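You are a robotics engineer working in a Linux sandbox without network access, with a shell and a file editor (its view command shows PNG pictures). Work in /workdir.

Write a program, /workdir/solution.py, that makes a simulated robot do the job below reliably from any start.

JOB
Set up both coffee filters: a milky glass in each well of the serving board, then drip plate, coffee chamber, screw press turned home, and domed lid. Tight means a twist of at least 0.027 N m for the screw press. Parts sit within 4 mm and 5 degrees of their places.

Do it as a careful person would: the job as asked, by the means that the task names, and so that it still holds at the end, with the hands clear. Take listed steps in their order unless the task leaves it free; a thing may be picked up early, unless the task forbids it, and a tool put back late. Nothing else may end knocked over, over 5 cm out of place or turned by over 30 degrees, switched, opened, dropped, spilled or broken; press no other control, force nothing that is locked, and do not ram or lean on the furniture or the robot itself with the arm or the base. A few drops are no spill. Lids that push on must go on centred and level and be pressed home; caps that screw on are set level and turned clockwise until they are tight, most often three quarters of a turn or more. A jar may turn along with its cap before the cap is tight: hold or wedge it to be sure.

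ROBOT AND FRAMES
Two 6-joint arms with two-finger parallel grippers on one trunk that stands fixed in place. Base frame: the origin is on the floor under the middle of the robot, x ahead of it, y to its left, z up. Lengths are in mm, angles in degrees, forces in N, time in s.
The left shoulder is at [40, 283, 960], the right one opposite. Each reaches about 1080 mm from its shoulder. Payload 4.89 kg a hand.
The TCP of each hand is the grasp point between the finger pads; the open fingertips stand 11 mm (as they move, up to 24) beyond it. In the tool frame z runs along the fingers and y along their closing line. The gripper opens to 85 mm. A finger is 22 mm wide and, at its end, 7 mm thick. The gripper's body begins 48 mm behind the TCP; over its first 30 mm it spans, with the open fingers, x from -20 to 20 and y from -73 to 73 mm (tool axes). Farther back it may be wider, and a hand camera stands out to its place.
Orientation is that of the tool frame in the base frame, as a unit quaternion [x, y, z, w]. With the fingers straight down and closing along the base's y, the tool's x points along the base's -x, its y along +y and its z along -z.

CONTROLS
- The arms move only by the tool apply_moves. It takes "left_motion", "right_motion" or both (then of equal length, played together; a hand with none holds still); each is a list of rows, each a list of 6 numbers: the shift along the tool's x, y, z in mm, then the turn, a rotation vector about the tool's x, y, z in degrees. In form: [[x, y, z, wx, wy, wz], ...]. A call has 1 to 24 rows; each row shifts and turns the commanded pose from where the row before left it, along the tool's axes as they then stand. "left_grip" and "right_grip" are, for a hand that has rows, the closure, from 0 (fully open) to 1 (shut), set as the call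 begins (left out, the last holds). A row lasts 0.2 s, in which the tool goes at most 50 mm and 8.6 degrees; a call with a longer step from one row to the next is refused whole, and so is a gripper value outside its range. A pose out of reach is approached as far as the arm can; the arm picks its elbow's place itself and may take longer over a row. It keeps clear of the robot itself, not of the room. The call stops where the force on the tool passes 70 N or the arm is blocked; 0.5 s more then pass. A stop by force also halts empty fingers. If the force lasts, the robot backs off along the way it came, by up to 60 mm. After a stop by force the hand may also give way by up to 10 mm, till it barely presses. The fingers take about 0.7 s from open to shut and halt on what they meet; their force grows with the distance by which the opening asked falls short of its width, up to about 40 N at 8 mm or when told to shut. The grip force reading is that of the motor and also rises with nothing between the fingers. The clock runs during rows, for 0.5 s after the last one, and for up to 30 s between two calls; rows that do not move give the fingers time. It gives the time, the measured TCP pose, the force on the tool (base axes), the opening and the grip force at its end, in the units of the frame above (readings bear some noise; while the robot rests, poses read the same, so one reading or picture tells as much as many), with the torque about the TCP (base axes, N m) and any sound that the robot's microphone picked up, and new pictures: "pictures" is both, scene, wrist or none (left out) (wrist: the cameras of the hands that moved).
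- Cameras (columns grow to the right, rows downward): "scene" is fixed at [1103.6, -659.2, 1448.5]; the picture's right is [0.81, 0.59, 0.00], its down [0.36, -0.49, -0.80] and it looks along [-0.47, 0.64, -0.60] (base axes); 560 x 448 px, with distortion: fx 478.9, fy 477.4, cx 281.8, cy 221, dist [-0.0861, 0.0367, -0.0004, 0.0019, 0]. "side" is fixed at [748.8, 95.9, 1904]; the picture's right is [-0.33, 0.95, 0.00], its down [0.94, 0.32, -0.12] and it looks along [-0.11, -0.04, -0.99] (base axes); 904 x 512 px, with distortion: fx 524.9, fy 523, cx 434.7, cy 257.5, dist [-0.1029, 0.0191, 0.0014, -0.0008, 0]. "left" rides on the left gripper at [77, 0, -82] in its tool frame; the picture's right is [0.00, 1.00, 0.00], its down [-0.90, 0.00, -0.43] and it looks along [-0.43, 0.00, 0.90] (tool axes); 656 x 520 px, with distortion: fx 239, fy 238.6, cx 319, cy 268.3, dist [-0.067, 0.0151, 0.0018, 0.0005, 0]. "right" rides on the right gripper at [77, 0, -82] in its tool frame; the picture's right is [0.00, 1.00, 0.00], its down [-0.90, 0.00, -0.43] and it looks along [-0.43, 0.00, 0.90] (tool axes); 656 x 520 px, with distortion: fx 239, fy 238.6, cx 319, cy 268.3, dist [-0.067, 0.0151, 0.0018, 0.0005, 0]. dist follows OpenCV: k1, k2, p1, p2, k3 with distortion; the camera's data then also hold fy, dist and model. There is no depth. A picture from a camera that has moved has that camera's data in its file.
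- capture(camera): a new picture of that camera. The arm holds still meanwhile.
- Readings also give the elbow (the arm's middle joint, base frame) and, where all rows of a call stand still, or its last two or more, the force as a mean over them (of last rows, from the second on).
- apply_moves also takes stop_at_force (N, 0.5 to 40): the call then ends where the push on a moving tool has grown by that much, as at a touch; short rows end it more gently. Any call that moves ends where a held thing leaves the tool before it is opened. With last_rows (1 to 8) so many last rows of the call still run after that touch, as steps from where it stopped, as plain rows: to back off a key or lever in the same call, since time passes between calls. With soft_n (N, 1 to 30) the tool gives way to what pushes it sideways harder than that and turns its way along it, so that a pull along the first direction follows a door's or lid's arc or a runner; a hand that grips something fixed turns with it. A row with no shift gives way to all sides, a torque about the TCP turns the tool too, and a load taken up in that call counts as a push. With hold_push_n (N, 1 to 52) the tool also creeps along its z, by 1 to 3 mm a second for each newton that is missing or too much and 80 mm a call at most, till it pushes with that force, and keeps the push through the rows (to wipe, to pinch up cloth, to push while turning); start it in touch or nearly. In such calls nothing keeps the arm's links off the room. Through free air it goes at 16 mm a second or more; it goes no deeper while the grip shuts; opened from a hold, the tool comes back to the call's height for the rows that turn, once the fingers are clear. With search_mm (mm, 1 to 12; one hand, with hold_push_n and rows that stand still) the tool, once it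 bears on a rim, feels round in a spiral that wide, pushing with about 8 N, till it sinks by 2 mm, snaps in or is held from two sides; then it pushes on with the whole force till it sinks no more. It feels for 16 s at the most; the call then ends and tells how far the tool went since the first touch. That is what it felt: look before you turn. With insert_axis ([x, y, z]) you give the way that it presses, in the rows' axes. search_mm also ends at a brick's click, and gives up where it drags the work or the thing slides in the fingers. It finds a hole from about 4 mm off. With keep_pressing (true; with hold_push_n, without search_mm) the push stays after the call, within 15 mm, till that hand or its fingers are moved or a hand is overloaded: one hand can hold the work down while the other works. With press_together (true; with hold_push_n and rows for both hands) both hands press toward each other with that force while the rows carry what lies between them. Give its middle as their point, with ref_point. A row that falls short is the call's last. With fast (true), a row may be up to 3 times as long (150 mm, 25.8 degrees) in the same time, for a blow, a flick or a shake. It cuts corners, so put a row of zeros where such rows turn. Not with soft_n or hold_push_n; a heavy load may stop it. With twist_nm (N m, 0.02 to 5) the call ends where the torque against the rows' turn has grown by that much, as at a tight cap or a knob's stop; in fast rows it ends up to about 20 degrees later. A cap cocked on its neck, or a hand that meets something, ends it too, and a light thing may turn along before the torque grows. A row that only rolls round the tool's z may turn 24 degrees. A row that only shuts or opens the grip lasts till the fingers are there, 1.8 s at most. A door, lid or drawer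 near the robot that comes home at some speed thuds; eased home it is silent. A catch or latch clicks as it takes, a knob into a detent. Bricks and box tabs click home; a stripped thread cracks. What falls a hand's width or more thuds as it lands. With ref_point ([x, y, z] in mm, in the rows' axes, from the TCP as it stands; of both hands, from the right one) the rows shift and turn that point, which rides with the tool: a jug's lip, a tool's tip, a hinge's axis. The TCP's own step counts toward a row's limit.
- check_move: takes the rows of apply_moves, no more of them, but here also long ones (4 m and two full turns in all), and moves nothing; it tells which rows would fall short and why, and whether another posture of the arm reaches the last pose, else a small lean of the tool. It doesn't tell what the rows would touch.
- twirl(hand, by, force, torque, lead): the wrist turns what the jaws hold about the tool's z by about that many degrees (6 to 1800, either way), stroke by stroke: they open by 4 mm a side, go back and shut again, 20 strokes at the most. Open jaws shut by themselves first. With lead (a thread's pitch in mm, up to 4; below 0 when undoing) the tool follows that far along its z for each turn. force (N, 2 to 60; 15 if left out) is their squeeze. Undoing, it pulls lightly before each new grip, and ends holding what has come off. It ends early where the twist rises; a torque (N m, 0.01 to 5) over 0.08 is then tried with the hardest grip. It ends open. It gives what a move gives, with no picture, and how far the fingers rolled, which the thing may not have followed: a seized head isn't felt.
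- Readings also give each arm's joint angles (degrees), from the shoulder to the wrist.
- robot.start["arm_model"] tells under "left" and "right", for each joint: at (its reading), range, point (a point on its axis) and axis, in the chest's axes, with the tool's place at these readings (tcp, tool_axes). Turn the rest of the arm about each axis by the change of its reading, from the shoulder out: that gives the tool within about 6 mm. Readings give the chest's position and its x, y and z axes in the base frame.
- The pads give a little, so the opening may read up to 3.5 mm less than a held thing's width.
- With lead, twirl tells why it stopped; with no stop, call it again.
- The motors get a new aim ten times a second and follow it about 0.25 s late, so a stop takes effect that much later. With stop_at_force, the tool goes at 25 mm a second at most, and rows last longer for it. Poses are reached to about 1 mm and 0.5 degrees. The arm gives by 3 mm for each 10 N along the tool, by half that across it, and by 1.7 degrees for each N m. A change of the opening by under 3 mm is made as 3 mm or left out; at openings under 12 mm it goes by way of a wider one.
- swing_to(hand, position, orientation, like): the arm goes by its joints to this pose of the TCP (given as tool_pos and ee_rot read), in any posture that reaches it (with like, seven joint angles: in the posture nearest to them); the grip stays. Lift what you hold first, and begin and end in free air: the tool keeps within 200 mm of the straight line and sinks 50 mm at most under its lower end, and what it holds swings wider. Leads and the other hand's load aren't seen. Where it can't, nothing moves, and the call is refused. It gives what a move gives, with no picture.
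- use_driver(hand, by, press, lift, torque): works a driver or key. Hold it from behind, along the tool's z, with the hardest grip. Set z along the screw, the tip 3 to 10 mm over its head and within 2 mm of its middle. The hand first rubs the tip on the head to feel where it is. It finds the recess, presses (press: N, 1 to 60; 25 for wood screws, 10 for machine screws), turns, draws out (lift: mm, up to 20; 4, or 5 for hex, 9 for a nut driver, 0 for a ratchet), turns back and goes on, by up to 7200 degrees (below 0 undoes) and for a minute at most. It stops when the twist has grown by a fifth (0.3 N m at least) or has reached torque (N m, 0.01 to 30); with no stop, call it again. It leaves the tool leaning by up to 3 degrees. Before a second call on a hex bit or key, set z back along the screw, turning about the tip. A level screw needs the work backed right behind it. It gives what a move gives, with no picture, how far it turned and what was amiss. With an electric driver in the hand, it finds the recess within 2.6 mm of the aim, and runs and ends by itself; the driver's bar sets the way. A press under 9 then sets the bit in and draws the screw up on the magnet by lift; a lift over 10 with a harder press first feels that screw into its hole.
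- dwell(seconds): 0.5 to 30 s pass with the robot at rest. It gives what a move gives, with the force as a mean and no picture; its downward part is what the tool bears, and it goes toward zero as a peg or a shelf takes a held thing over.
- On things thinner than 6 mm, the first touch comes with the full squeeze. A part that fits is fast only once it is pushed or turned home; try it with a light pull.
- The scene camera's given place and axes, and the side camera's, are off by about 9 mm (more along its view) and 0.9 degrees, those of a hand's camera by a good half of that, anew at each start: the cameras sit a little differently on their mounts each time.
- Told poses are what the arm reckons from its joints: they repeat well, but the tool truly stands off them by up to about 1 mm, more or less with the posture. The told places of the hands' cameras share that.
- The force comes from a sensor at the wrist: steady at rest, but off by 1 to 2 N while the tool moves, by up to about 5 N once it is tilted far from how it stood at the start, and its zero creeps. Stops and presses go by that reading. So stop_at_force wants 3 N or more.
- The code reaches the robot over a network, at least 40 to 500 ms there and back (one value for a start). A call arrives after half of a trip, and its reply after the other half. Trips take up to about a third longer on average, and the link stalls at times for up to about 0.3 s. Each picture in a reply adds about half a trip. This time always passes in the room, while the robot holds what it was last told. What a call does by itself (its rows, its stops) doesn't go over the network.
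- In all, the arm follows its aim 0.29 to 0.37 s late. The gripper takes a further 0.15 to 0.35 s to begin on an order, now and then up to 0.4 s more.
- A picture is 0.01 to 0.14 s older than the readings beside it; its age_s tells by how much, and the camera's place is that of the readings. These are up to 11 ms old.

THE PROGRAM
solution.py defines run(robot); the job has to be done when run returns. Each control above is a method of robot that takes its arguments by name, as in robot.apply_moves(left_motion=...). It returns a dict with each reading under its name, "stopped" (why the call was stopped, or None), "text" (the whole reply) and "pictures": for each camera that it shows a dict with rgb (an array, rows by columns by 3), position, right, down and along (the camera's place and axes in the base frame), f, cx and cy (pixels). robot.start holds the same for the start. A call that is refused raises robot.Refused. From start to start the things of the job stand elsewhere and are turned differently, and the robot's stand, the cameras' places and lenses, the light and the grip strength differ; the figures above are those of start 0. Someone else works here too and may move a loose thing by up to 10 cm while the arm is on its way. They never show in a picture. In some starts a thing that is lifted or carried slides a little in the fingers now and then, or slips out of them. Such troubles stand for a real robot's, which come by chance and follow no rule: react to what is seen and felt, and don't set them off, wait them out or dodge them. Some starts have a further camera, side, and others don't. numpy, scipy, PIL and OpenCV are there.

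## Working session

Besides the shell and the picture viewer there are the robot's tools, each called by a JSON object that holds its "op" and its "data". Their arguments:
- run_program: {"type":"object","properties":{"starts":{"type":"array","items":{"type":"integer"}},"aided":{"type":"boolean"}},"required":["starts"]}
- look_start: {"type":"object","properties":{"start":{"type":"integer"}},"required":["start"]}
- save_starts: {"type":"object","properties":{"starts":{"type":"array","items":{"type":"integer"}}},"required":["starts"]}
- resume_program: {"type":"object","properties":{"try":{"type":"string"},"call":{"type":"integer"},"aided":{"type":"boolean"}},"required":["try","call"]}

Start 0 reads:
t: 0.0
left_tool_pos: [581.1, 207.2, 1056.6]
left_ee_rot: [0.0, 1.0, 0.0, 0.0]
left_contact_force: [0.0, 0.0, 0.0]
left_ft_torque: [0.0, 0.0, 0.0]
left_grip_width: 85.1
left_grip_force: 0.2
left_joint angles: [8.4, 8.5, 0.0, 93.5, 102.0, 90.0, 8.4]
left_elbow: [121.9, 404.0, 1379.9]
right_tool_pos: [618.2, -325.7, 1133.5]
right_ee_rot: [0.0, 1.0, 0.0, 0.0]
right_contact_force: [0.0, 0.0, 0.0]
right_ft_torque: [0.0, 0.0, 0.0]
right_grip_width: 85.1
right_grip_force: 0.1
right_joint angles: [-4.1, 7.9, 0.0, 82.9, 90.8, 90.0, -4.1]
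right_elbow: [119.0, -417.0, 1381.0]
chest position: [0.1, -0.2, 959.8]
chest axes: [[1.0, -0.0004, 0.0], [0.0004, 1.0, 0.0], [0.0, 0.0, 1.0]]
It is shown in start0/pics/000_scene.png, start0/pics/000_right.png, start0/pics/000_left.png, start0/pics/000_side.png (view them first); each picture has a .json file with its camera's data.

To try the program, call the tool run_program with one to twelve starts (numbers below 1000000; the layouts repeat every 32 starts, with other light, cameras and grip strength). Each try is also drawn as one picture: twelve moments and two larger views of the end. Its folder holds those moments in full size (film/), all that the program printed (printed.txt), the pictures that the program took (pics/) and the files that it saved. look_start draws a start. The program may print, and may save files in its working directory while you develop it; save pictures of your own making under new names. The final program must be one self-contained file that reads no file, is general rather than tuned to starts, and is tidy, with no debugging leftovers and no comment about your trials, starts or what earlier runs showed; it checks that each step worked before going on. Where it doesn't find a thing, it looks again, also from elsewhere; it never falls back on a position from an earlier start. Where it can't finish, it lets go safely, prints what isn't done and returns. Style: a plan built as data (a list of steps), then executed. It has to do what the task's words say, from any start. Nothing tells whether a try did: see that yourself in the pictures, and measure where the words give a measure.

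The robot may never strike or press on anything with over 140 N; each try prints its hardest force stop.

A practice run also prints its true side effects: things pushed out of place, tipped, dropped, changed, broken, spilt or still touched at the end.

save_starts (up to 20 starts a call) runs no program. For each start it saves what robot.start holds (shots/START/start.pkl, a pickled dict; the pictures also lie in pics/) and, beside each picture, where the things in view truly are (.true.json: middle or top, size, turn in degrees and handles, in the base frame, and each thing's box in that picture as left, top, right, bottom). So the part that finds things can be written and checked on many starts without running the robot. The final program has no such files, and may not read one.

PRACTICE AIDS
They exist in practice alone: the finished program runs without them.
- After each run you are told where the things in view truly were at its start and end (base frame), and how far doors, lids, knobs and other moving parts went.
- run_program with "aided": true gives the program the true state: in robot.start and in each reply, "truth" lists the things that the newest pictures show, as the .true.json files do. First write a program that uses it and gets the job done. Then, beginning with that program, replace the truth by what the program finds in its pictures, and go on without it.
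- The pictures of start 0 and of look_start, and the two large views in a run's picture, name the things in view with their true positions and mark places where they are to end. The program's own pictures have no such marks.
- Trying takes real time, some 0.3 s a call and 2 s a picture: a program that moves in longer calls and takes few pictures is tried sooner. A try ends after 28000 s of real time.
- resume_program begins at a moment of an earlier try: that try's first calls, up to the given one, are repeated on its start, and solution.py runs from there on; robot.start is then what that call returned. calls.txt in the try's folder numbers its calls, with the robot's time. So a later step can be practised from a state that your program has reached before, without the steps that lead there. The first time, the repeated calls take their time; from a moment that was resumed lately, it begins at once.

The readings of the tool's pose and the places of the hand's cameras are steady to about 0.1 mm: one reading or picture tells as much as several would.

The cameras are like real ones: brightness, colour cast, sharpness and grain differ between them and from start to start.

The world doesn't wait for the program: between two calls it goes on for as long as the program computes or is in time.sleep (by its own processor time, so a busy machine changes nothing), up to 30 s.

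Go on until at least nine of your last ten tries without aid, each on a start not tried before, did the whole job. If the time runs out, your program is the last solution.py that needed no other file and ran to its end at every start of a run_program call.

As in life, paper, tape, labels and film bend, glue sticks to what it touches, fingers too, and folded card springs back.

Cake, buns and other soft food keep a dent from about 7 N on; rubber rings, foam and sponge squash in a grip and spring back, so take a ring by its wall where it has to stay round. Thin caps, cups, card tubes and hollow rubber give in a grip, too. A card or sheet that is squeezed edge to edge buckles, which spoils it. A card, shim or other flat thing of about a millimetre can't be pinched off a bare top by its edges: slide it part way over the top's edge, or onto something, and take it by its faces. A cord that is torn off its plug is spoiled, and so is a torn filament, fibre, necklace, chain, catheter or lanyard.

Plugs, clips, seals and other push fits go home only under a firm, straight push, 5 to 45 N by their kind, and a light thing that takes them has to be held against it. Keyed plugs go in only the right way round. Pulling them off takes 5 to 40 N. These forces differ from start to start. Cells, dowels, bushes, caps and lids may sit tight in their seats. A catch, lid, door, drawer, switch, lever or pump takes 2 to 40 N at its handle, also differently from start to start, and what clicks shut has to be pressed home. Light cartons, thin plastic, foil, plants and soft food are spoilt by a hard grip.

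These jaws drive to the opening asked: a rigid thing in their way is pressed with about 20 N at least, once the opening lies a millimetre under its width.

```bash
cd /workdir; ls -laR . | head -60; for f in start0/pics/*.json; do echo $f; cat $f; echo; done; nproc; free -g; python3 -c "import sys,numpy,scipy,cv2,PIL;print(sys.version,numpy.__version__,scipy.__version__,cv2.__version__,PIL.__version__)"; pip list 2>/dev/null
```

```text
.:
total 16
drwxr-xr-x  4 agent agent 4096 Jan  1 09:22 .
drwxr-xr-x 22 root  root  4096 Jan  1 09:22 ..
drwxr-xr-x  2 agent agent 4096 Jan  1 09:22 pics
drwxr-xr-x  3 agent agent 4096 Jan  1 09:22 start0

./pics:
total 8
drwxr-xr-x 2 agent agent 4096 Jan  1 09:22 .
drwxr-xr-x 4 agent agent 4096 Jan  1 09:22 ..

./start0:
total 12
drwxr-xr-x 3 agent agent 4096 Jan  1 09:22 .
drwxr-xr-x 4 agent agent 4096 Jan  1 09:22 ..
drwxr-xr-x 2 agent agent 4096 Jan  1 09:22 pics

./start0/pics:
total 1916
drwxr-xr-x 2 agent agent   4096 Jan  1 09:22 .
drwxr-xr-x 3 agent agent   4096 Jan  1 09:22 ..
-rw-r--r-- 1 agent agent    272 Jan  1  1970 000_left.json
-rw-r--r-- 1 agent agent 421439 Jan  1  1970 000_left.png
-rw-r--r-- 1 agent agent    271 Jan  1  1970 000_right.json
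-rw-r--r-- 1 agent agent 423495 Jan  1  1970 000_right.png
-rw-r--r-- 1 agent agent    273 Jan  1  1970 000_scene.json
-rw-r--r-- 1 agent agent 392840 Jan  1  1970 000_scene.png
-rw-r--r-- 1 agent agent    274 Jan  1  1970 000_side.json
-rw-r--r-- 1 agent agent 693800 Jan  1  1970 000_side.png
start0/pics/000_left.json
{"position": [504.2, 207.5, 1137.5], "right": [0.0017, 1.0, -0.0014], "down": [0.9032, -0.0009, 0.4292], "along": [0.4292, -0.0019, -0.9032], "f": 239.0, "cx": 319.0, "cy": 268.3, "fy": 238.6, "dist": [-0.067, 0.0151, 0.0018, 0.0005, 0], "model": "radial", "age_s": 0.056}
start0/pics/000_right.json
{"position": [542.5, -325.7, 1214.4], "right": [0.0014, 1.0, -0.0009], "down": [0.903, -0.0009, 0.4295], "along": [0.4295, -0.0014, -0.903], "f": 239.0, "cx": 319.0, "cy": 268.3, "fy": 238.6, "dist": [-0.067, 0.0151, 0.0018, 0.0005, 0], "model": "radial", "age_s": 0.032}
start0/pics/000_scene.json
{"position": [1103.6, -659.2, 1448.5], "right": [0.8071, 0.5904, 0.0], "down": [0.357, -0.488, -0.7965], "along": [-0.4703, 0.6429, -0.6046], "f": 478.9, "cx": 281.8, "cy": 221.0, "fy": 477.4, "dist": [-0.0861, 0.0367, -0.0004, 0.0019, 0], "model": "radial", "age_s": 0.03}
start0/pics/000_side.json
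{"position": [748.8, 95.9, 1904.0], "right": [-0.3252, 0.9456, 0.0], "down": [0.9389, 0.3229, -0.1191], "along": [-0.1127, -0.0387, -0.9929], "f": 524.9, "cx": 434.7, "cy": 257.5, "fy": 523.0, "dist": [-0.1029, 0.0191, 0.0014, -0.0008, 0], "model": "radial", "age_s": 0.036}
2
               total        used        free      shared  buff/cache   available
Mem:               3           0           3           0           0           3
Swap:              0           0           0
3.13.15 (main, Aug  5 2026, 12:25:43) [GCC 15.3.0] 2.3.5 1.16.1 4.12.0 12.3.0
```

View /workdir/start0/pics/000_scene.png

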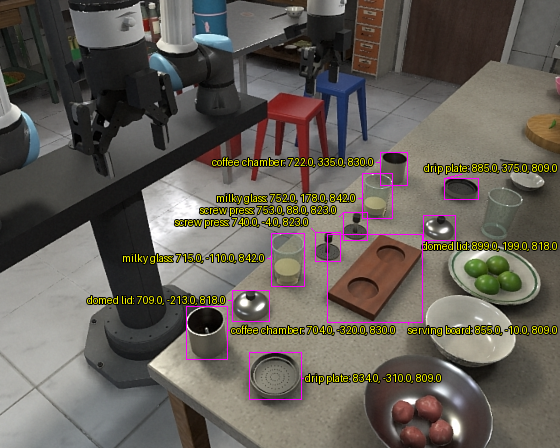

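View /workdir/start0/pics/000_right.png

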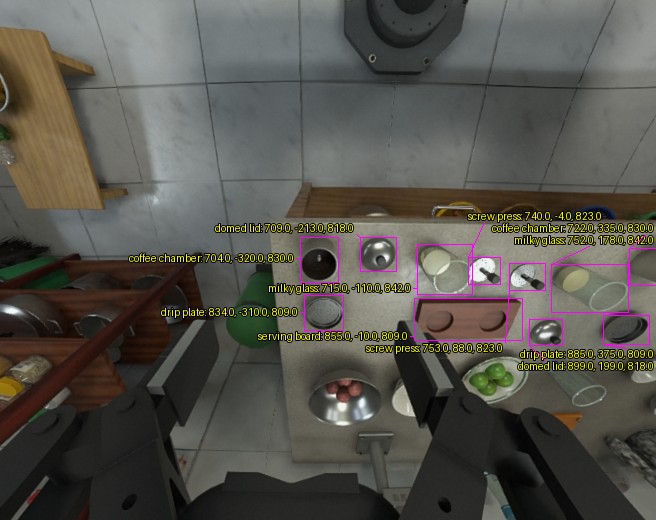

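View /workdir/start0/pics/000_left.png

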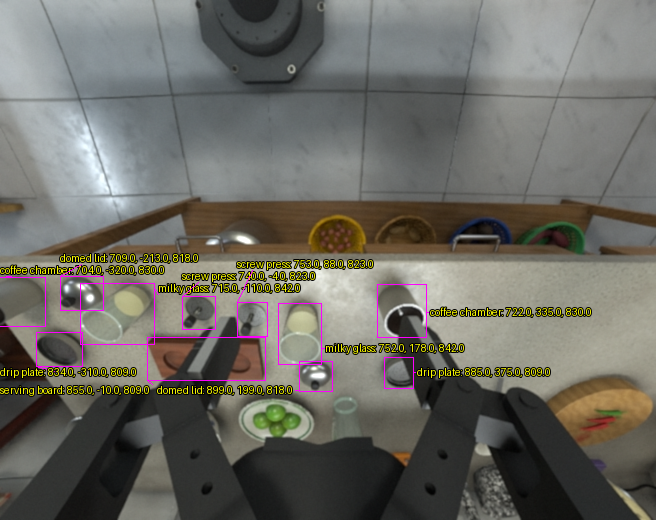

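View /workdir/start0/pics/000_side.png

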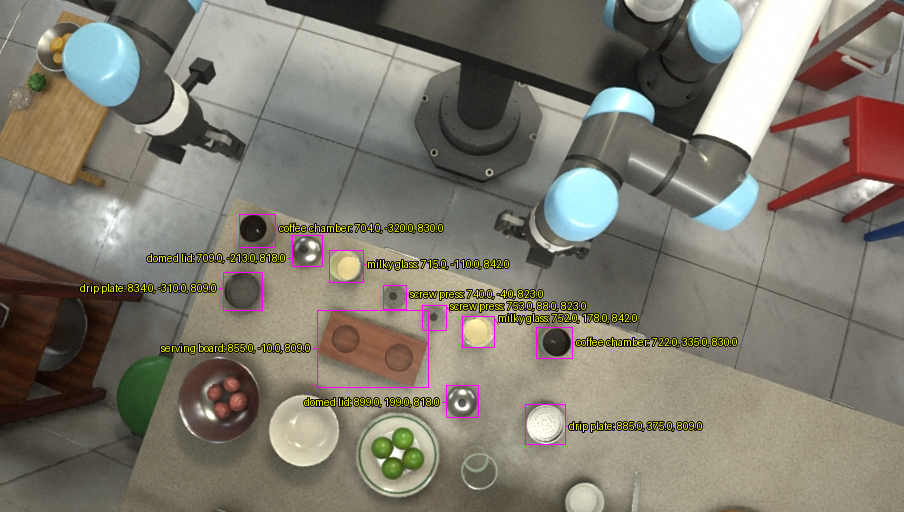

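{"op": "save_starts", "data": {"starts": [0,1,2,3,4,5,6,7,8,9,10,11,12,13,14,15]}}

```text
shots/0: start.pkl, pics/000_scene.true.json, pics/000_right.true.json, pics/000_left.true.json, pics/000_side.true.json
shots/1: start.pkl, pics/000_scene.true.json, pics/000_right.true.json, pics/000_left.true.json, pics/000_side.true.json
shots/2: start.pkl, pics/000_scene.true.json, pics/000_right.true.json, pics/000_left.true.json, pics/000_side.true.json
shots/3: start.pkl, pics/000_scene.true.json, pics/000_right.true.json, pics/000_left.true.json, pics/000_side.true.json
shots/4: start.pkl, pics/000_scene.true.json, pics/000_right.true.json, pics/000_left.true.json, pics/000_side.true.json
shots/5: start.pkl, pics/000_scene.true.json, pics/000_right.true.json, pics/000_left.true.json, pics/000_side.true.json
shots/6: start.pkl, pics/000_scene.true.json, pics/000_right.true.json, pics/000_left.true.json, pics/000_side.true.json
shots/7: start.pkl, pics/000_scene.true.json, pics/000_right.true.json, pics/000_left.true.json, pics/000_side.true.json
shots/8: start.pkl, pics/000_scene.true.json, pics/000_right.true.json, pics/000_left.true.json, pics/000_side.true.json
shots/9: start.pkl, pics/000_scene.true.json, pics/000_right.true.json, pics/000_left.true.json, pics/000_side.true.json
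shots/10: start.pkl, pics/000_scene.true.json, pics/000_right.true.json, pics/000_left.true.json, pics/000_side.true.json
shots/11: start.pkl, pics/000_scene.true.json, pics/000_right.true.json, pics/000_left.true.json, pics/000_side.true.json
shots/12: start.pkl, pics/000_scene.true.json, pics/000_right.true.json, pics/000_left.true.json, pics/000_side.true.json
shots/13: start.pkl, pics/000_scene.true.json, pics/000_right.true.json, pics/000_left.true.json, pics/000_side.true.json
shots/14: start.pkl, pics/000_scene.true.json, pics/000_right.true.json, pics/000_left.true.json, pics/000_side.true.json
shots/15: start.pkl, pics/000_scene.true.json, pics/000_right.true.json, pics/000_left.true.json, pics/000_side.true.json
```

```bash
cd /workdir; ls -R shots/0; cat shots/0/pics/000_scene.true.json; echo; python3 -c "
import pickle
d=pickle.load(open('shots/0/start.pkl','rb'))
for k,v in d.items():
    if k=='pictures':
        for c,p in v.items(): print(c,{a:(b.shape if hasattr(b,'shape') and b.size>10 else b) for a,b in p.items()})
    else: print(k,repr(v))
"
```

```text
shots/0:
pics
start.pkl

shots/0/pics:
000_left.json
000_left.png
000_left.true.json
000_right.json
000_right.png
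000_right.true.json
000_scene.json
000_scene.png
000_scene.true.json
000_side.json
000_side.png
000_side.true.json
{"time_s": 0.0, "things": [{"name": "milky glass", "centre": [752.0, 178.0, 842.0], "size": [62.0, 62.0, 85.0], "yaw": -2.0, "tilt": 0, "foot_top_z": [800.0, 885.0], "box": [362, 173, 392, 218]}, {"name": "drip plate", "centre": [885.0, 375.0, 809.0], "size": [79.0, 79.0, 19.0], "yaw": 99.0, "tilt": 0, "foot_top_z": [800.0, 819.0], "box": [444, 178, 478, 199]}, {"name": "coffee chamber", "centre": [722.0, 335.0, 830.0], "size": [60.0, 60.0, 60.0], "yaw": -16.0, "tilt": 0, "foot_top_z": [800.0, 860.0], "box": [380, 152, 407, 185]}, {"name": "domed lid", "centre": [899.0, 199.0, 818.0], "size": [68.0, 68.0, 37.0], "yaw": 177.0, "tilt": 0, "foot_top_z": [800.0, 837.0], "box": [423, 215, 455, 240]}, {"name": "milky glass", "centre": [715.0, -110.0, 842.0], "size": [62.0, 62.0, 85.0], "yaw": -57.0, "tilt": 0, "foot_top_z": [800.0, 885.0], "box": [271, 233, 304, 286]}, {"name": "drip plate", "centre": [834.0, -310.0, 809.0], "size": [79.0, 79.0, 19.0], "yaw": 38.0, "tilt": 0, "foot_top_z": [800.0, 819.0], "box": [249, 352, 301, 399]}, {"name": "coffee chamber", "centre": [704.0, -320.0, 830.0], "size": [60.0, 60.0, 60.0], "yaw": -93.0, "tilt": 0, "foot_top_z": [800.0, 860.0], "box": [186, 306, 227, 359]}, {"name": "domed lid", "centre": [709.0, -213.0, 818.0], "size": [68.0, 68.0, 37.0], "yaw": 77.0, "tilt": 0, "foot_top_z": [800.0, 837.0], "box": [232, 290, 269, 321]}, {"name": "screw press", "centre": [740.0, -4.0, 823.0], "size": [50.0, 50.0, 47.0], "yaw": 11.0, "tilt": 0, "foot_top_z": [800.0, 847.0], "box": [315, 232, 340, 261]}, {"name": "screw press", "centre": [753.0, 88.0, 823.0], "size": [50.0, 50.0, 47.0], "yaw": 11.0, "tilt": 0, "foot_top_z": [800.0, 847.0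], "box": [343, 212, 367, 240]}, {"name": "serving board", "centre": [855.0, -10.0, 809.0], "size": [210.0, 94.0, 18.0], "yaw": -90.0, "tilt": 0, "foot_top_z": [800.0, 818.0], "box": [327, 234, 422, 322]}]}
stopped None
text 't: 0.0\nleft_tool_pos: [581.1, 207.2, 1056.6]\nleft_ee_rot: [0.0, 1.0, 0.0, 0.0]\nleft_contact_force: [0.0, 0.0, 0.0]\nleft_ft_torque: [0.0, 0.0, 0.0]\nleft_grip_width: 85.1\nleft_grip_force: 0.2\nleft_joint angles: [8.4, 8.5, 0.0, 93.5, 102.0, 90.0, 8.4]\nleft_elbow: [121.9, 404.0, 1379.9]\nright_tool_pos: [618.2, -325.7, 1133.5]\nright_ee_rot: [0.0, 1.0, 0.0, 0.0]\nright_contact_force: [0.0, 0.0, 0.0]\nright_ft_torque: [0.0, 0.0, 0.0]\nright_grip_width: 85.1\nright_grip_force: 0.1\nright_joint angles: [-4.1, 7.9, 0.0, 82.9, 90.8, 90.0, -4.1]\nright_elbow: [119.0, -417.0, 1381.0]\nchest position: [0.1, -0.2, 959.8]\nchest axes: [[1.0, -0.0004, 0.0], [0.0004, 1.0, 0.0], [0.0, 0.0, 1.0]]'
t 0.0
left_tool_pos [581.1, 207.2, 1056.6]
left_ee_rot [0.0, 1.0, 0.0, 0.0]
left_contact_force [0.0, 0.0, 0.0]
left_ft_torque [0.0, 0.0, 0.0]
left_grip_width 85.1
left_grip_force 0.2
left_joint angles [8.4, 8.5, 0.0, 93.5, 102.0, 90.0, 8.4]
left_elbow [121.9, 404.0, 1379.9]
right_tool_pos [618.2, -325.7, 1133.5]
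right_ee_rot [0.0, 1.0, 0.0, 0.0]
right_contact_force [0.0, 0.0, 0.0]
right_ft_torque [0.0, 0.0, 0.0]
right_grip_width 85.1
right_grip_force 0.1
right_joint angles [-4.1, 7.9, 0.0, 82.9, 90.8, 90.0, -4.1]
right_elbow [119.0, -417.0, 1381.0]
chest position [0.1, -0.2, 959.8]
chest axes [[1.0, -0.0004, 0.0], [0.0004, 1.0, 0.0], [0.0, 0.0, 1.0]]
scene {'position': array([1103.6, -659.2, 1448.5]), 'right': array([0.8071, 0.5904, 0.    ]), 'down': array([ 0.357 , -0.488 , -0.7965]), 'along': array([-0.4703,  0.6429, -0.6046]), 'f': 478.9, 'cx': 281.8, 'cy': 221.0, 'fy': 477.4, 'dist': array([-0.0861,  0.0367, -0.0004,  0.0019,  0.    ]), 'model': 'radial', 'age_s': 0.03, 'rgb': (448, 560, 3)}
right {'position': array([ 542.5, -325.7, 1214.4]), 'right': array([ 1.4e-03,  1.0e+00, -9.0e-04]), 'down': array([ 9.030e-01, -9.000e-04,  4.295e-01]), 'along': array([ 0.4295, -0.0014, -0.903 ]), 'f': 239.0, 'cx': 319.0, 'cy': 268.3, 'fy': 238.6, 'dist': array([-0.067 ,  0.0151,  0.0018,  0.0005,  0.    ]), 'model': 'radial', 'age_s': 0.032, 'rgb': (520, 656, 3)}
left {'position': array([ 504.2,  207.5, 1137.5]), 'right': array([ 0.0017,  1.    , -0.0014]), 'down': array([ 9.032e-01, -9.000e-04,  4.292e-01]), 'along': array([ 0.4292, -0.0019, -0.9032]), 'f': 239.0, 'cx': 319.0, 'cy': 268.3, 'fy': 238.6, 'dist': array([-0.067 ,  0.0151,  0.0018,  0.0005,  0.    ]), 'model': 'radial', 'age_s': 0.056, 'rgb': (520, 656, 3)}
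side {'position': array([ 748.8,   95.9, 1904. ]), 'right': array([-0.3252,  0.9456,  0.    ]), 'down': array([ 0.9389,  0.3229, -0.1191]), 'along': array([-0.1127, -0.0387, -0.9929]), 'f': 524.9, 'cx': 434.7, 'cy': 257.5, 'fy': 523.0, 'dist': array([-0.1029,  0.0191,  0.0014, -0.0008,  0.    ]), 'model': 'radial', 'age_s': 0.036, 'rgb': (512, 904, 3)}
arm_model {'left': {'at': [8.4, 8.54, 0.0, 93.46, 101.97, 89.95, 8.37], 'range': [[-170.0, 170.0], [-95.0, 112.0], [0.0, 0.0], [2.0, 164.0], [-66.0, 273.0], [-170.0, 170.0], [-175.0, 175.0]], 'point': [[60.0, 420.0, 0.0], [39.8, 283.5, 0.0], [39.8, 283.5, 0.0], [121.5, 403.8, 420.3], [500.8, 347.8, 338.8], [482.2, 222.2, 338.8], [581.1, 207.5, 238.7]], 'axis': [[0.0, 0.0, -1.0], [0.1461, 0.9893, 0.0], [0.0, 0.0, 0.0], [0.1461, 0.9893, 0.0], [-0.1461, -0.9893, 0.0], [0.9893, -0.1461, -0.0006], [0.0007, 0.0007, 1.0]], 'slides': [False, False, False, False, False, False, False], 'tcp': [581.0, 207.4, 96.7], 'tool_axes': [[-1.0, 0.0005, 0.0007], [0.0005, 1.0, -0.0007], [-0.0007, -0.0007, -1.0]]}, 'right': {'at': [-4.09, 7.9, 0.0, 82.9, 90.79, 90.02, -4.08], 'range': [[-170.0, 170.0], [-95.0, 112.0], [0.0, 0.0], [2.0, 164.0], [-66.0, 273.0], [-170.0, 170.0], [-175.0, 175.0]], 'point': [[60.0, -420.0, 0.0], [69.9, -282.4, 0.0], [69.9, -282.4, 0.0], [118.8, -417.2, 421.0], [509.7, -445.2, 415.5], [518.8, -318.5, 415.5], [618.5, -325.7, 315.5]], 'axis': [[0.0, 0.0, 1.0], [0.0714, 0.9974, 0.0], [0.0, 0.0, 0.0], [0.0714, 0.9974, 0.0], [-0.0714, -0.9974, 0.0], [-0.9974, 0.0714, 0.0001], [-0.0001, -0.0003, -1.0]], 'slides': [False, False, False, False, False, False, False], 'tcp': [618.5, -325.7, 173.5], 'tool_axes': [[-1.0, 0.0003, 0.0001], [0.0003, 1.0, -0.0003], [-0.0001, -0.0003, -1.0]]}}
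```

```bash
cd /workdir; cat > lst.py <<'E'
import json,pickle,sys,glob
for s in sorted(int(x.split('/')[1]) for x in glob.glob('shots/*')):
    d=pickle.load(open(f'shots/{s}/start.pkl','rb'))
    th={}
    for c in d['pictures']:
        for t in json.load(open(f'shots/{s}/pics/000_{c}.true.json'))['things']:
            th[(t['name'],tuple(t['centre']))]=t
    print('== start',s,'L',d['left_tool_pos'],d['left_ee_rot'],'R',d['right_tool_pos'],d['right_ee_rot'],d['chest position'], {c:(p['rgb'].shape[:2],p['f']) for c,p in d['pictures'].items()})
    for k in sorted(th):
        t=th[k]; print('   ',t['name'],t['centre'],t['size'],t['yaw'],t['foot_top_z'],{a:b for a,b in t.items() if a not in('name','centre','size','yaw','foot_top_z','box','tilt')})
E
python3 lst.py
```

```text
== start 0 L [581.1, 207.2, 1056.6] [0.0, 1.0, 0.0, 0.0] R [618.2, -325.7, 1133.5] [0.0, 1.0, 0.0, 0.0] [0.1, -0.2, 959.8] {'scene': ((448, 560), 478.9), 'right': ((520, 656), 239.0), 'left': ((520, 656), 239.0), 'side': ((512, 904), 524.9)}
    coffee chamber [704.0, -320.0, 830.0] [60.0, 60.0, 60.0] -93.0 [800.0, 860.0] {}
    coffee chamber [722.0, 335.0, 830.0] [60.0, 60.0, 60.0] -16.0 [800.0, 860.0] {}
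    domed lid [709.0, -213.0, 818.0] [68.0, 68.0, 37.0] 77.0 [800.0, 837.0] {}
    domed lid [899.0, 199.0, 818.0] [68.0, 68.0, 37.0] 177.0 [800.0, 837.0] {}
    drip plate [834.0, -310.0, 809.0] [79.0, 79.0, 19.0] 38.0 [800.0, 819.0] {}
    drip plate [885.0, 375.0, 809.0] [79.0, 79.0, 19.0] 99.0 [800.0, 819.0] {}
    milky glass [715.0, -110.0, 842.0] [62.0, 62.0, 85.0] -57.0 [800.0, 885.0] {}
    milky glass [752.0, 178.0, 842.0] [62.0, 62.0, 85.0] -2.0 [800.0, 885.0] {}
    screw press [740.0, -4.0, 823.0] [50.0, 50.0, 47.0] 11.0 [800.0, 847.0] {}
    screw press [753.0, 88.0, 823.0] [50.0, 50.0, 47.0] 11.0 [800.0, 847.0] {}
    serving board [855.0, -10.0, 809.0] [210.0, 94.0, 18.0] -90.0 [800.0, 818.0] {}
== start 1 L [540.6, 149.0, 1059.6] [-0.001, 1.0, 0.0, 0.001] R [563.9, -458.4, 1040.4] [0.0, 1.0, -0.001, 0.001] [-0.1, -0.1, 960.2] {'scene': ((448, 560), 432.2), 'right': ((520, 656), 239.0), 'left': ((520, 656), 239.0), 'side': ((512, 904), 420.1)}
    coffee chamber [347.0, -48.0, 830.0] [60.0, 60.0, 60.0] -14.0 [800.0, 860.0] {}
    coffee chamber [1026.0, -167.0, 830.0] [60.0, 60.0, 60.0] 34.0 [800.0, 860.0] {}
    domed lid [478.0, -78.0, 818.0] [68.0, 68.0, 37.0] 80.0 [800.0, 837.0] {}
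    domed lid [740.0, -26.0, 818.0] [68.0, 68.0, 37.0] 170.0 [800.0, 837.0] {}
    drip plate [332.0, -175.0, 809.0] [79.0, 79.0, 19.0] 171.0 [800.0, 819.0] {}
    drip plate [947.0, -36.0, 809.0] [79.0, 79.0, 19.0] -16.0 [800.0, 819.0] {}
    lime half [728.0, -340.0, 821.0] [46.0, 44.0, 21.0] -90.0 [808.0, 833.0] {}
    lime half [760.0, -371.0, 820.0] [46.0, 44.0, 21.0] 0.0 [808.0, 833.0] {}
    milky glass [448.0, -186.0, 842.0] [62.0, 62.0, 85.0] 104.0 [800.0, 885.0] {}
    milky glass [807.0, -146.0, 842.0] [62.0, 62.0, 85.0] 22.0 [800.0, 885.0] {}
    mixing bowl [570.0, -350.0, 827.0] [140.0, 133.0, 55.0] -180.0 [800.0, 855.0] {}
    pork bowl [390.0, -350.0, 833.0] [170.0, 162.0, 66.0] -180.0 [800.0, 866.0] {}
    pork piece [390.0, -378.0, 824.0] [38.0, 32.0, 27.0] 0.0 [811.0, 838.0] {}
    pork piece [417.0, -349.0, 825.0] [40.0, 34.0, 29.0] 90.0 [811.0, 840.0] {}
    screw press [643.0, -42.0, 823.0] [50.0, 50.0, 47.0] -42.0 [800.0, 847.0] {}
    screw press [896.0, -199.0, 823.0] [50.0, 50.0, 47.0] 18.0 [800.0, 847.0] {}
== start 2 L [532.4, 175.1, 1143.1] [0.001, 1.0, 0.0, 0.0] R [614.6, -209.2, 1081.3] [0.001, 1.0, 0.0, -0.001] [-0.1, -0.0, 960.1] {'scene': ((448, 560), 375.3), 'right': ((520, 656), 239.0), 'left': ((520, 656), 239.0), 'side': ((512, 904), 537.1)}
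    coffee chamber [708.0, 349.0, 830.0] [60.0, 60.0, 60.0] 28.0 [800.0, 860.0] {}
    coffee chamber [725.0, -310.0, 830.0] [60.0, 60.0, 60.0] 151.0 [800.0, 860.0] {}
    domed lid [718.0, 133.0, 818.0] [68.0, 68.0, 37.0] -56.0 [800.0, 837.0] {}
    domed lid [792.0, -175.0, 818.0] [68.0, 68.0, 37.0] -162.0 [800.0, 837.0] {}
    drip plate [824.0, 347.0, 809.0] [79.0, 79.0, 19.0] 61.0 [800.0, 819.0] {}
    drip plate [888.0, -325.0, 809.0] [79.0, 79.0, 19.0] 170.0 [800.0, 819.0] {}
    milky glass [891.0, -202.0, 842.0] [62.0, 62.0, 85.0] -100.0 [800.0, 885.0] {}
    milky glass [892.0, 227.0, 842.0] [62.0, 62.0, 85.0] -102.0 [800.0, 885.0] {}
    screw press [712.0, -52.0, 823.0] [50.0, 50.0, 47.0] -160.0 [800.0, 847.0] {}
    screw press [729.0, 31.0, 823.0] [50.0, 50.0, 47.0] 96.0 [800.0, 847.0] {}
    serving board [855.0, -10.0, 809.0] [210.0, 94.0, 18.0] -90.0 [800.0, 818.0] {}
== start 3 L [633.0, 289.7, 1085.7] [0.001, 1.0, 0.001, 0.0] R [589.0, -257.5, 1077.9] [0.001, 1.0, 0.0, -0.001] [-0.1, 0.1, 960.1] {'scene': ((448, 560), 537.9), 'right': ((520, 656), 239.0), 'left': ((520, 656), 239.0), 'side': ((512, 904), 447.4)}
    coffee chamber [718.0, 372.0, 830.0] [60.0, 60.0, 60.0] 16.0 [800.0, 860.0] {}
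    coffee chamber [726.0, -338.0, 830.0] [60.0, 60.0, 60.0] 83.0 [800.0, 860.0] {}
    domed lid [725.0, 160.0, 818.0] [68.0, 68.0, 37.0] 133.0 [800.0, 837.0] {}
    domed lid [740.0, -203.0, 818.0] [68.0, 68.0, 37.0] -158.0 [800.0, 837.0] {}
    drip plate [868.0, 319.0, 809.0] [79.0, 79.0, 19.0] -162.0 [800.0, 819.0] {}
    drip plate [899.0, -272.0, 809.0] [79.0, 79.0, 19.0] -78.0 [800.0, 819.0] {}
    juice glass [1000.0, 265.0, 848.0] [68.0, 65.0, 95.0] -90.0 [800.0, 895.0] {}
    milky glass [835.0, -169.0, 842.0] [62.0, 62.0, 85.0] -93.0 [800.0, 885.0] {}
    milky glass [845.0, 185.0, 842.0] [62.0, 62.0, 85.0] -64.0 [800.0, 885.0] {}
    screw press [700.0, -91.0, 823.0] [50.0, 50.0, 47.0] -43.0 [800.0, 847.0] {}
    screw press [706.0, 15.0, 823.0] [50.0, 50.0, 47.0] -97.0 [800.0, 847.0] {}
== start 4 L [591.3, 309.2, 1133.5] [0.0, 1.0, 0.0, 0.0] R [595.2, -183.4, 1048.7] [0.0, 1.0, 0.0, -0.001] [-0.1, 0.1, 959.9] {'scene': ((448, 560), 469.7), 'right': ((520, 656), 239.0), 'left': ((520, 656), 239.0), 'side': ((512, 904), 497.8)}
    coffee chamber [733.0, 327.0, 830.0] [60.0, 60.0, 60.0] 116.0 [800.0, 860.0] {}
    coffee chamber [739.0, -318.0, 830.0] [60.0, 60.0, 60.0] -106.0 [800.0, 860.0] {}
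    domed lid [694.0, 200.0, 818.0] [68.0, 68.0, 37.0] 59.0 [800.0, 837.0] {}
    domed lid [768.0, -183.0, 818.0] [68.0, 68.0, 37.0] 10.0 [800.0, 837.0] {}
    drip plate [845.0, 307.0, 809.0] [79.0, 79.0, 19.0] -122.0 [800.0, 819.0] {}
    drip plate [897.0, -298.0, 809.0] [79.0, 79.0, 19.0] -29.0 [800.0, 819.0] {}
    milky glass [858.0, -190.0, 842.0] [62.0, 62.0, 85.0] 91.0 [800.0, 885.0] {}
    milky glass [877.0, 173.0, 842.0] [62.0, 62.0, 85.0] -33.0 [800.0, 885.0] {}
    screw press [716.0, -4.0, 823.0] [50.0, 50.0, 47.0] 131.0 [800.0, 847.0] {}
    screw press [731.0, 96.0, 823.0] [50.0, 50.0, 47.0] 9.0 [800.0, 847.0] {}
    serving board [855.0, -10.0, 809.0] [210.0, 94.0, 18.0] -90.0 [800.0, 818.0] {}
== start 5 L [592.2, 142.5, 1057.1] [0.0, 1.0, 0.0, 0.0] R [552.1, -288.6, 1118.7] [0.0, 1.0, 0.0, 0.0] [0.0, 0.0, 960.0] {'scene': ((448, 560), 388.1), 'right': ((520, 656), 239.0), 'left': ((520, 656), 239.0), 'side': ((512, 904), 474.6)}
    coffee chamber [379.0, -26.0, 830.0] [60.0, 60.0, 60.0] -22.0 [800.0, 860.0] {}
    coffee chamber [970.0, 16.0, 830.0] [60.0, 60.0, 60.0] 62.0 [800.0, 860.0] {}
    domed lid [564.0, 46.0, 818.0] [68.0, 68.0, 37.0] -22.0 [800.0, 837.0] {}
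    domed lid [874.0, 22.0, 818.0] [68.0, 68.0, 37.0] 176.0 [800.0, 837.0] {}
    drip plate [407.0, -144.0, 809.0] [79.0, 79.0, 19.0] -51.0 [800.0, 819.0] {}
    drip plate [983.0, -100.0, 809.0] [79.0, 79.0, 19.0] -131.0 [800.0, 819.0] {}
    milky glass [524.0, -101.0, 842.0] [62.0, 62.0, 85.0] -156.0 [800.0, 885.0] {}
    milky glass [846.0, -149.0, 842.0] [62.0, 62.0, 85.0] -87.0 [800.0, 885.0] {}
    mixing bowl [620.0, -300.0, 827.0] [140.0, 133.0, 55.0] -180.0 [800.0, 855.0] {}
    pork bowl [440.0, -300.0, 833.0] [170.0, 162.0, 66.0] -180.0 [800.0, 866.0] {}
    pork piece [412.0, -300.0, 824.0] [36.0, 30.0, 25.0] -90.0 [811.0, 836.0] {}
    pork piece [440.0, -328.0, 824.0] [38.0, 32.0, 27.0] 0.0 [811.0, 838.0] {}
    pork piece [440.0, -272.0, 824.0] [36.0, 30.0, 25.0] -180.0 [811.0, 836.0] {}
    pork piece [467.0, -299.0, 825.0] [40.0, 34.0, 29.0] 90.0 [811.0, 840.0] {}
    screw press [679.0, 43.0, 823.0] [50.0, 50.0, 47.0] -98.0 [800.0, 847.0] {}
    screw press [762.0, -4.0, 823.0] [50.0, 50.0, 47.0] 67.0 [800.0, 847.0] {}
== start 6 L [522.8, 202.6, 1121.1] [0.001, 1.0, 0.0, 0.0] R [559.2, -241.2, 1106.4] [0.0, 1.0, 0.0, 0.0] [-0.1, -0.4, 960.0] {'scene': ((448, 560), 377.3), 'right': ((520, 656), 239.0), 'left': ((520, 656), 239.0), 'side': ((512, 904), 454.2)}
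    coffee chamber [708.0, -375.0, 830.0] [60.0, 60.0, 60.0] -114.0 [800.0, 860.0] {}
    coffee chamber [819.0, 381.0, 830.0] [60.0, 60.0, 60.0] 12.0 [800.0, 860.0] {}
    domed lid [649.0, -263.0, 818.0] [68.0, 68.0, 37.0] 131.0 [800.0, 837.0] {}
    domed lid [693.0, 202.0, 818.0] [68.0, 68.0, 37.0] -11.0 [800.0, 837.0] {}
    drip plate [804.0, 244.0, 809.0] [79.0, 79.0, 19.0] 173.0 [800.0, 819.0] {}
    drip plate [826.0, -352.0, 809.0] [79.0, 79.0, 19.0] -123.0 [800.0, 819.0] {}
    milky glass [748.0, -220.0, 842.0] [62.0, 62.0, 85.0] 174.0 [800.0, 885.0] {}
    milky glass [831.0, 122.0, 842.0] [62.0, 62.0, 85.0] -132.0 [800.0, 885.0] {}
    screw press [684.0, -108.0, 823.0] [50.0, 50.0, 47.0] 162.0 [800.0, 847.0] {}
    screw press [696.0, 9.0, 823.0] [50.0, 50.0, 47.0] 45.0 [800.0, 847.0] {}
    serving board [805.0, -60.0, 809.0] [210.0, 94.0, 18.0] -90.0 [800.0, 818.0] {}
== start 7 L [537.9, 156.4, 1065.9] [0.003, 1.0, 0.0, 0.002] R [635.4, -376.5, 1126.5] [0.0, 1.0, -0.002, 0.0] [-0.0, 0.0, 959.9] {'scene': ((448, 560), 359.5), 'right': ((520, 656), 239.0), 'left': ((520, 656), 239.0), 'side': ((512, 904), 662.7)}
    coffee chamber [695.0, -387.0, 830.0] [60.0, 60.0, 60.0] -141.0 [800.0, 860.0] {}
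    coffee chamber [722.0, 322.0, 830.0] [60.0, 60.0, 60.0] 11.0 [800.0, 860.0] {}
    domed lid [678.0, -187.0, 818.0] [68.0, 68.0, 37.0] 7.0 [800.0, 837.0] {}
    domed lid [692.0, 176.0, 818.0] [68.0, 68.0, 37.0] -179.0 [800.0, 837.0] {}
    drip plate [816.0, -346.0, 809.0] [79.0, 79.0, 19.0] -98.0 [800.0, 819.0] {}
    drip plate [850.0, 297.0, 809.0] [79.0, 79.0, 19.0] -66.0 [800.0, 819.0] {}
    milky glass [804.0, 128.0, 842.0] [62.0, 62.0, 85.0] 165.0 [800.0, 885.0] {}
    milky glass [827.0, -230.0, 842.0] [62.0, 62.0, 85.0] 84.0 [800.0, 885.0] {}
    screw press [668.0, -59.0, 823.0] [50.0, 50.0, 47.0] -126.0 [800.0, 847.0] {}
    screw press [710.0, 39.0, 823.0] [50.0, 50.0, 47.0] -104.0 [800.0, 847.0] {}
    serving board [805.0, -60.0, 809.0] [210.0, 94.0, 18.0] -90.0 [800.0, 818.0] {}
== start 8 L [519.3, 210.4, 1041.2] [0.0, 1.0, 0.0, -0.001] R [522.2, -318.9, 1046.4] [0.0, 1.0, 0.0, 0.0] [-0.1, 0.0, 960.0] {'scene': ((448, 560), 416.6), 'right': ((520, 656), 239.0), 'left': ((520, 656), 239.0), 'side': ((512, 904), 617.0)}
    coffee chamber [704.0, -294.0, 830.0] [60.0, 60.0, 60.0] 1.0 [800.0, 860.0] {}
    coffee chamber [725.0, 315.0, 830.0] [60.0, 60.0, 60.0] -163.0 [800.0, 860.0] {}
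    domed lid [699.0, 65.0, 818.0] [68.0, 68.0, 37.0] -165.0 [800.0, 837.0] {}
    domed lid [793.0, -278.0, 818.0] [68.0, 68.0, 37.0] -99.0 [800.0, 837.0] {}
    drip plate [827.0, 259.0, 809.0] [79.0, 79.0, 19.0] -85.0 [800.0, 819.0] {}
    drip plate [890.0, -397.0, 809.0] [79.0, 79.0, 19.0] 122.0 [800.0, 819.0] {}
    milky glass [794.0, 102.0, 842.0] [62.0, 62.0, 85.0] -11.0 [800.0, 885.0] {}
    milky glass [886.0, -285.0, 842.0] [62.0, 62.0, 85.0] -77.0 [800.0, 885.0] {}
    screw press [732.0, -186.0, 823.0] [50.0, 50.0, 47.0] -44.0 [800.0, 847.0] {}
    screw press [747.0, -56.0, 823.0] [50.0, 50.0, 47.0] -131.0 [800.0, 847.0] {}
== start 9 L [558.5, 220.3, 1054.3] [-0.002, 1.0, 0.0, -0.001] R [532.8, -173.8, 1058.8] [0.001, 1.0, 0.001, 0.0] [-0.1, 0.1, 959.9] {'scene': ((448, 560), 389.2), 'right': ((520, 656), 239.0), 'left': ((520, 656), 239.0), 'side': ((512, 904), 662.7)}
    coffee chamber [621.0, -269.0, 830.0] [60.0, 60.0, 60.0] 99.0 [800.0, 860.0] {}
    coffee chamber [728.0, 297.0, 830.0] [60.0, 60.0, 60.0] 131.0 [800.0, 860.0] {}
    domed lid [697.0, 183.0, 818.0] [68.0, 68.0, 37.0] 158.0 [800.0, 837.0] {}
    domed lid [705.0, -158.0, 818.0] [68.0, 68.0, 37.0] 98.0 [800.0, 837.0] {}
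    drip plate [780.0, 431.0, 809.0] [79.0, 79.0, 19.0] -151.0 [800.0, 819.0] {}
    drip plate [786.0, -267.0, 809.0] [79.0, 79.0, 19.0] -101.0 [800.0, 819.0] {}
    milky glass [808.0, -152.0, 842.0] [62.0, 62.0, 85.0] -96.0 [800.0, 885.0] {}
    milky glass [837.0, 209.0, 842.0] [62.0, 62.0, 85.0] -175.0 [800.0, 885.0] {}
    screw press [674.0, -59.0, 823.0] [50.0, 50.0, 47.0] -169.0 [800.0, 847.0] {}
    screw press [681.0, 83.0, 823.0] [50.0, 50.0, 47.0] -153.0 [800.0, 847.0] {}
    serving board [805.0, 40.0, 809.0] [210.0, 94.0, 18.0] -90.0 [800.0, 818.0] {}
== start 10 L [531.3, 177.5, 1137.3] [0.0, 1.0, 0.001, 0.0] R [509.8, -233.2, 1067.5] [0.001, 1.0, 0.0, -0.001] [-0.0, -0.0, 960.0] {'scene': ((448, 560), 413.2), 'right': ((520, 656), 239.0), 'left': ((520, 656), 239.0), 'side': ((512, 904), 455.3)}
    coffee chamber [735.0, -314.0, 830.0] [60.0, 60.0, 60.0] -97.0 [800.0, 860.0] {}
    coffee chamber [768.0, 324.0, 830.0] [60.0, 60.0, 60.0] -95.0 [800.0, 860.0] {}
    domed lid [685.0, 95.0, 818.0] [68.0, 68.0, 37.0] 155.0 [800.0, 837.0] {}
    domed lid [723.0, -219.0, 818.0] [68.0, 68.0, 37.0] 2.0 [800.0, 837.0] {}
    drip plate [882.0, 273.0, 809.0] [79.0, 79.0, 19.0] 79.0 [800.0, 819.0] {}
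    drip plate [893.0, -339.0, 809.0] [79.0, 79.0, 19.0] 75.0 [800.0, 819.0] {}
    milky glass [825.0, 147.0, 842.0] [62.0, 62.0, 85.0] -101.0 [800.0, 885.0] {}
    milky glass [895.0, -186.0, 842.0] [62.0, 62.0, 85.0] -146.0 [800.0, 885.0] {}
    screw press [687.0, -78.0, 823.0] [50.0, 50.0, 47.0] -160.0 [800.0, 847.0] {}
    screw press [766.0, -33.0, 823.0] [50.0, 50.0, 47.0] 79.0 [800.0, 847.0] {}
== start 11 L [602.0, 240.2, 1122.5] [0.0, 1.0, 0.0, 0.0] R [594.5, -234.8, 1056.4] [0.0, 1.0, 0.0, 0.0] [0.0, -0.1, 959.7] {'scene': ((448, 560), 551.3), 'right': ((520, 656), 239.0), 'left': ((520, 656), 239.0), 'side': ((512, 904), 662.7)}
    coffee chamber [663.0, -359.0, 830.0] [60.0, 60.0, 60.0] -76.0 [800.0, 860.0] {}
    coffee chamber [718.0, 353.0, 830.0] [60.0, 60.0, 60.0] -7.0 [800.0, 860.0] {}
    domed lid [669.0, 113.0, 818.0] [68.0, 68.0, 37.0] 40.0 [800.0, 837.0] {}
    domed lid [686.0, -232.0, 818.0] [68.0, 68.0, 37.0] -105.0 [800.0, 837.0] {}
    drip plate [699.0, 234.0, 809.0] [79.0, 79.0, 19.0] 60.0 [800.0, 819.0] {}
    drip plate [772.0, -374.0, 809.0] [79.0, 79.0, 19.0] -120.0 [800.0, 819.0] {}
    milky glass [779.0, 120.0, 842.0] [62.0, 62.0, 85.0] -163.0 [800.0, 885.0] {}
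    milky glass [831.0, -250.0, 842.0] [62.0, 62.0, 85.0] 134.0 [800.0, 885.0] {}
    screw press [668.0, -28.0, 823.0] [50.0, 50.0, 47.0] 149.0 [800.0, 847.0] {}
    screw press [703.0, -114.0, 823.0] [50.0, 50.0, 47.0] 37.0 [800.0, 847.0] {}
    serving board [805.0, -60.0, 809.0] [210.0, 94.0, 18.0] -90.0 [800.0, 818.0] {}Traceback (most recent call last):
  File "/workdir/lst.py", line 10, in <module>
    t=th[k]; print('   ',t['name'],t['centre'],t['size'],t['yaw'],t['foot_top_z'],{a:b for a,b in t.items() if a not in('name','centre','size','yaw','foot_top_z','box','tilt')})
                                               ~^^^^^^^^
KeyError: 'size'
```

```bash
cd /workdir; mkdir -p v; python3 -c "
import pickle,cv2,numpy as np
for g in range(2):
    ims=[]
    for s in range(g*8,g*8+8):
        d=pickle.load(open(f'shots/{s}/start.pkl','rb'))
        im=d['pictures']['scene']['rgb']
        im=cv2.resize(im,(500,400),interpolation=cv2.INTER_AREA).copy()
        cv2.putText(im,str(s),(5,25),0,0.8,(255,255,0),2)
        ims.append(im)
    cv2.imwrite(f'v/scenes{g}.png',np.vstack([np.hstack(ims[:4]),np.hstack(ims[4:])])[...,::-1])
"
```

```text
(no output)
```

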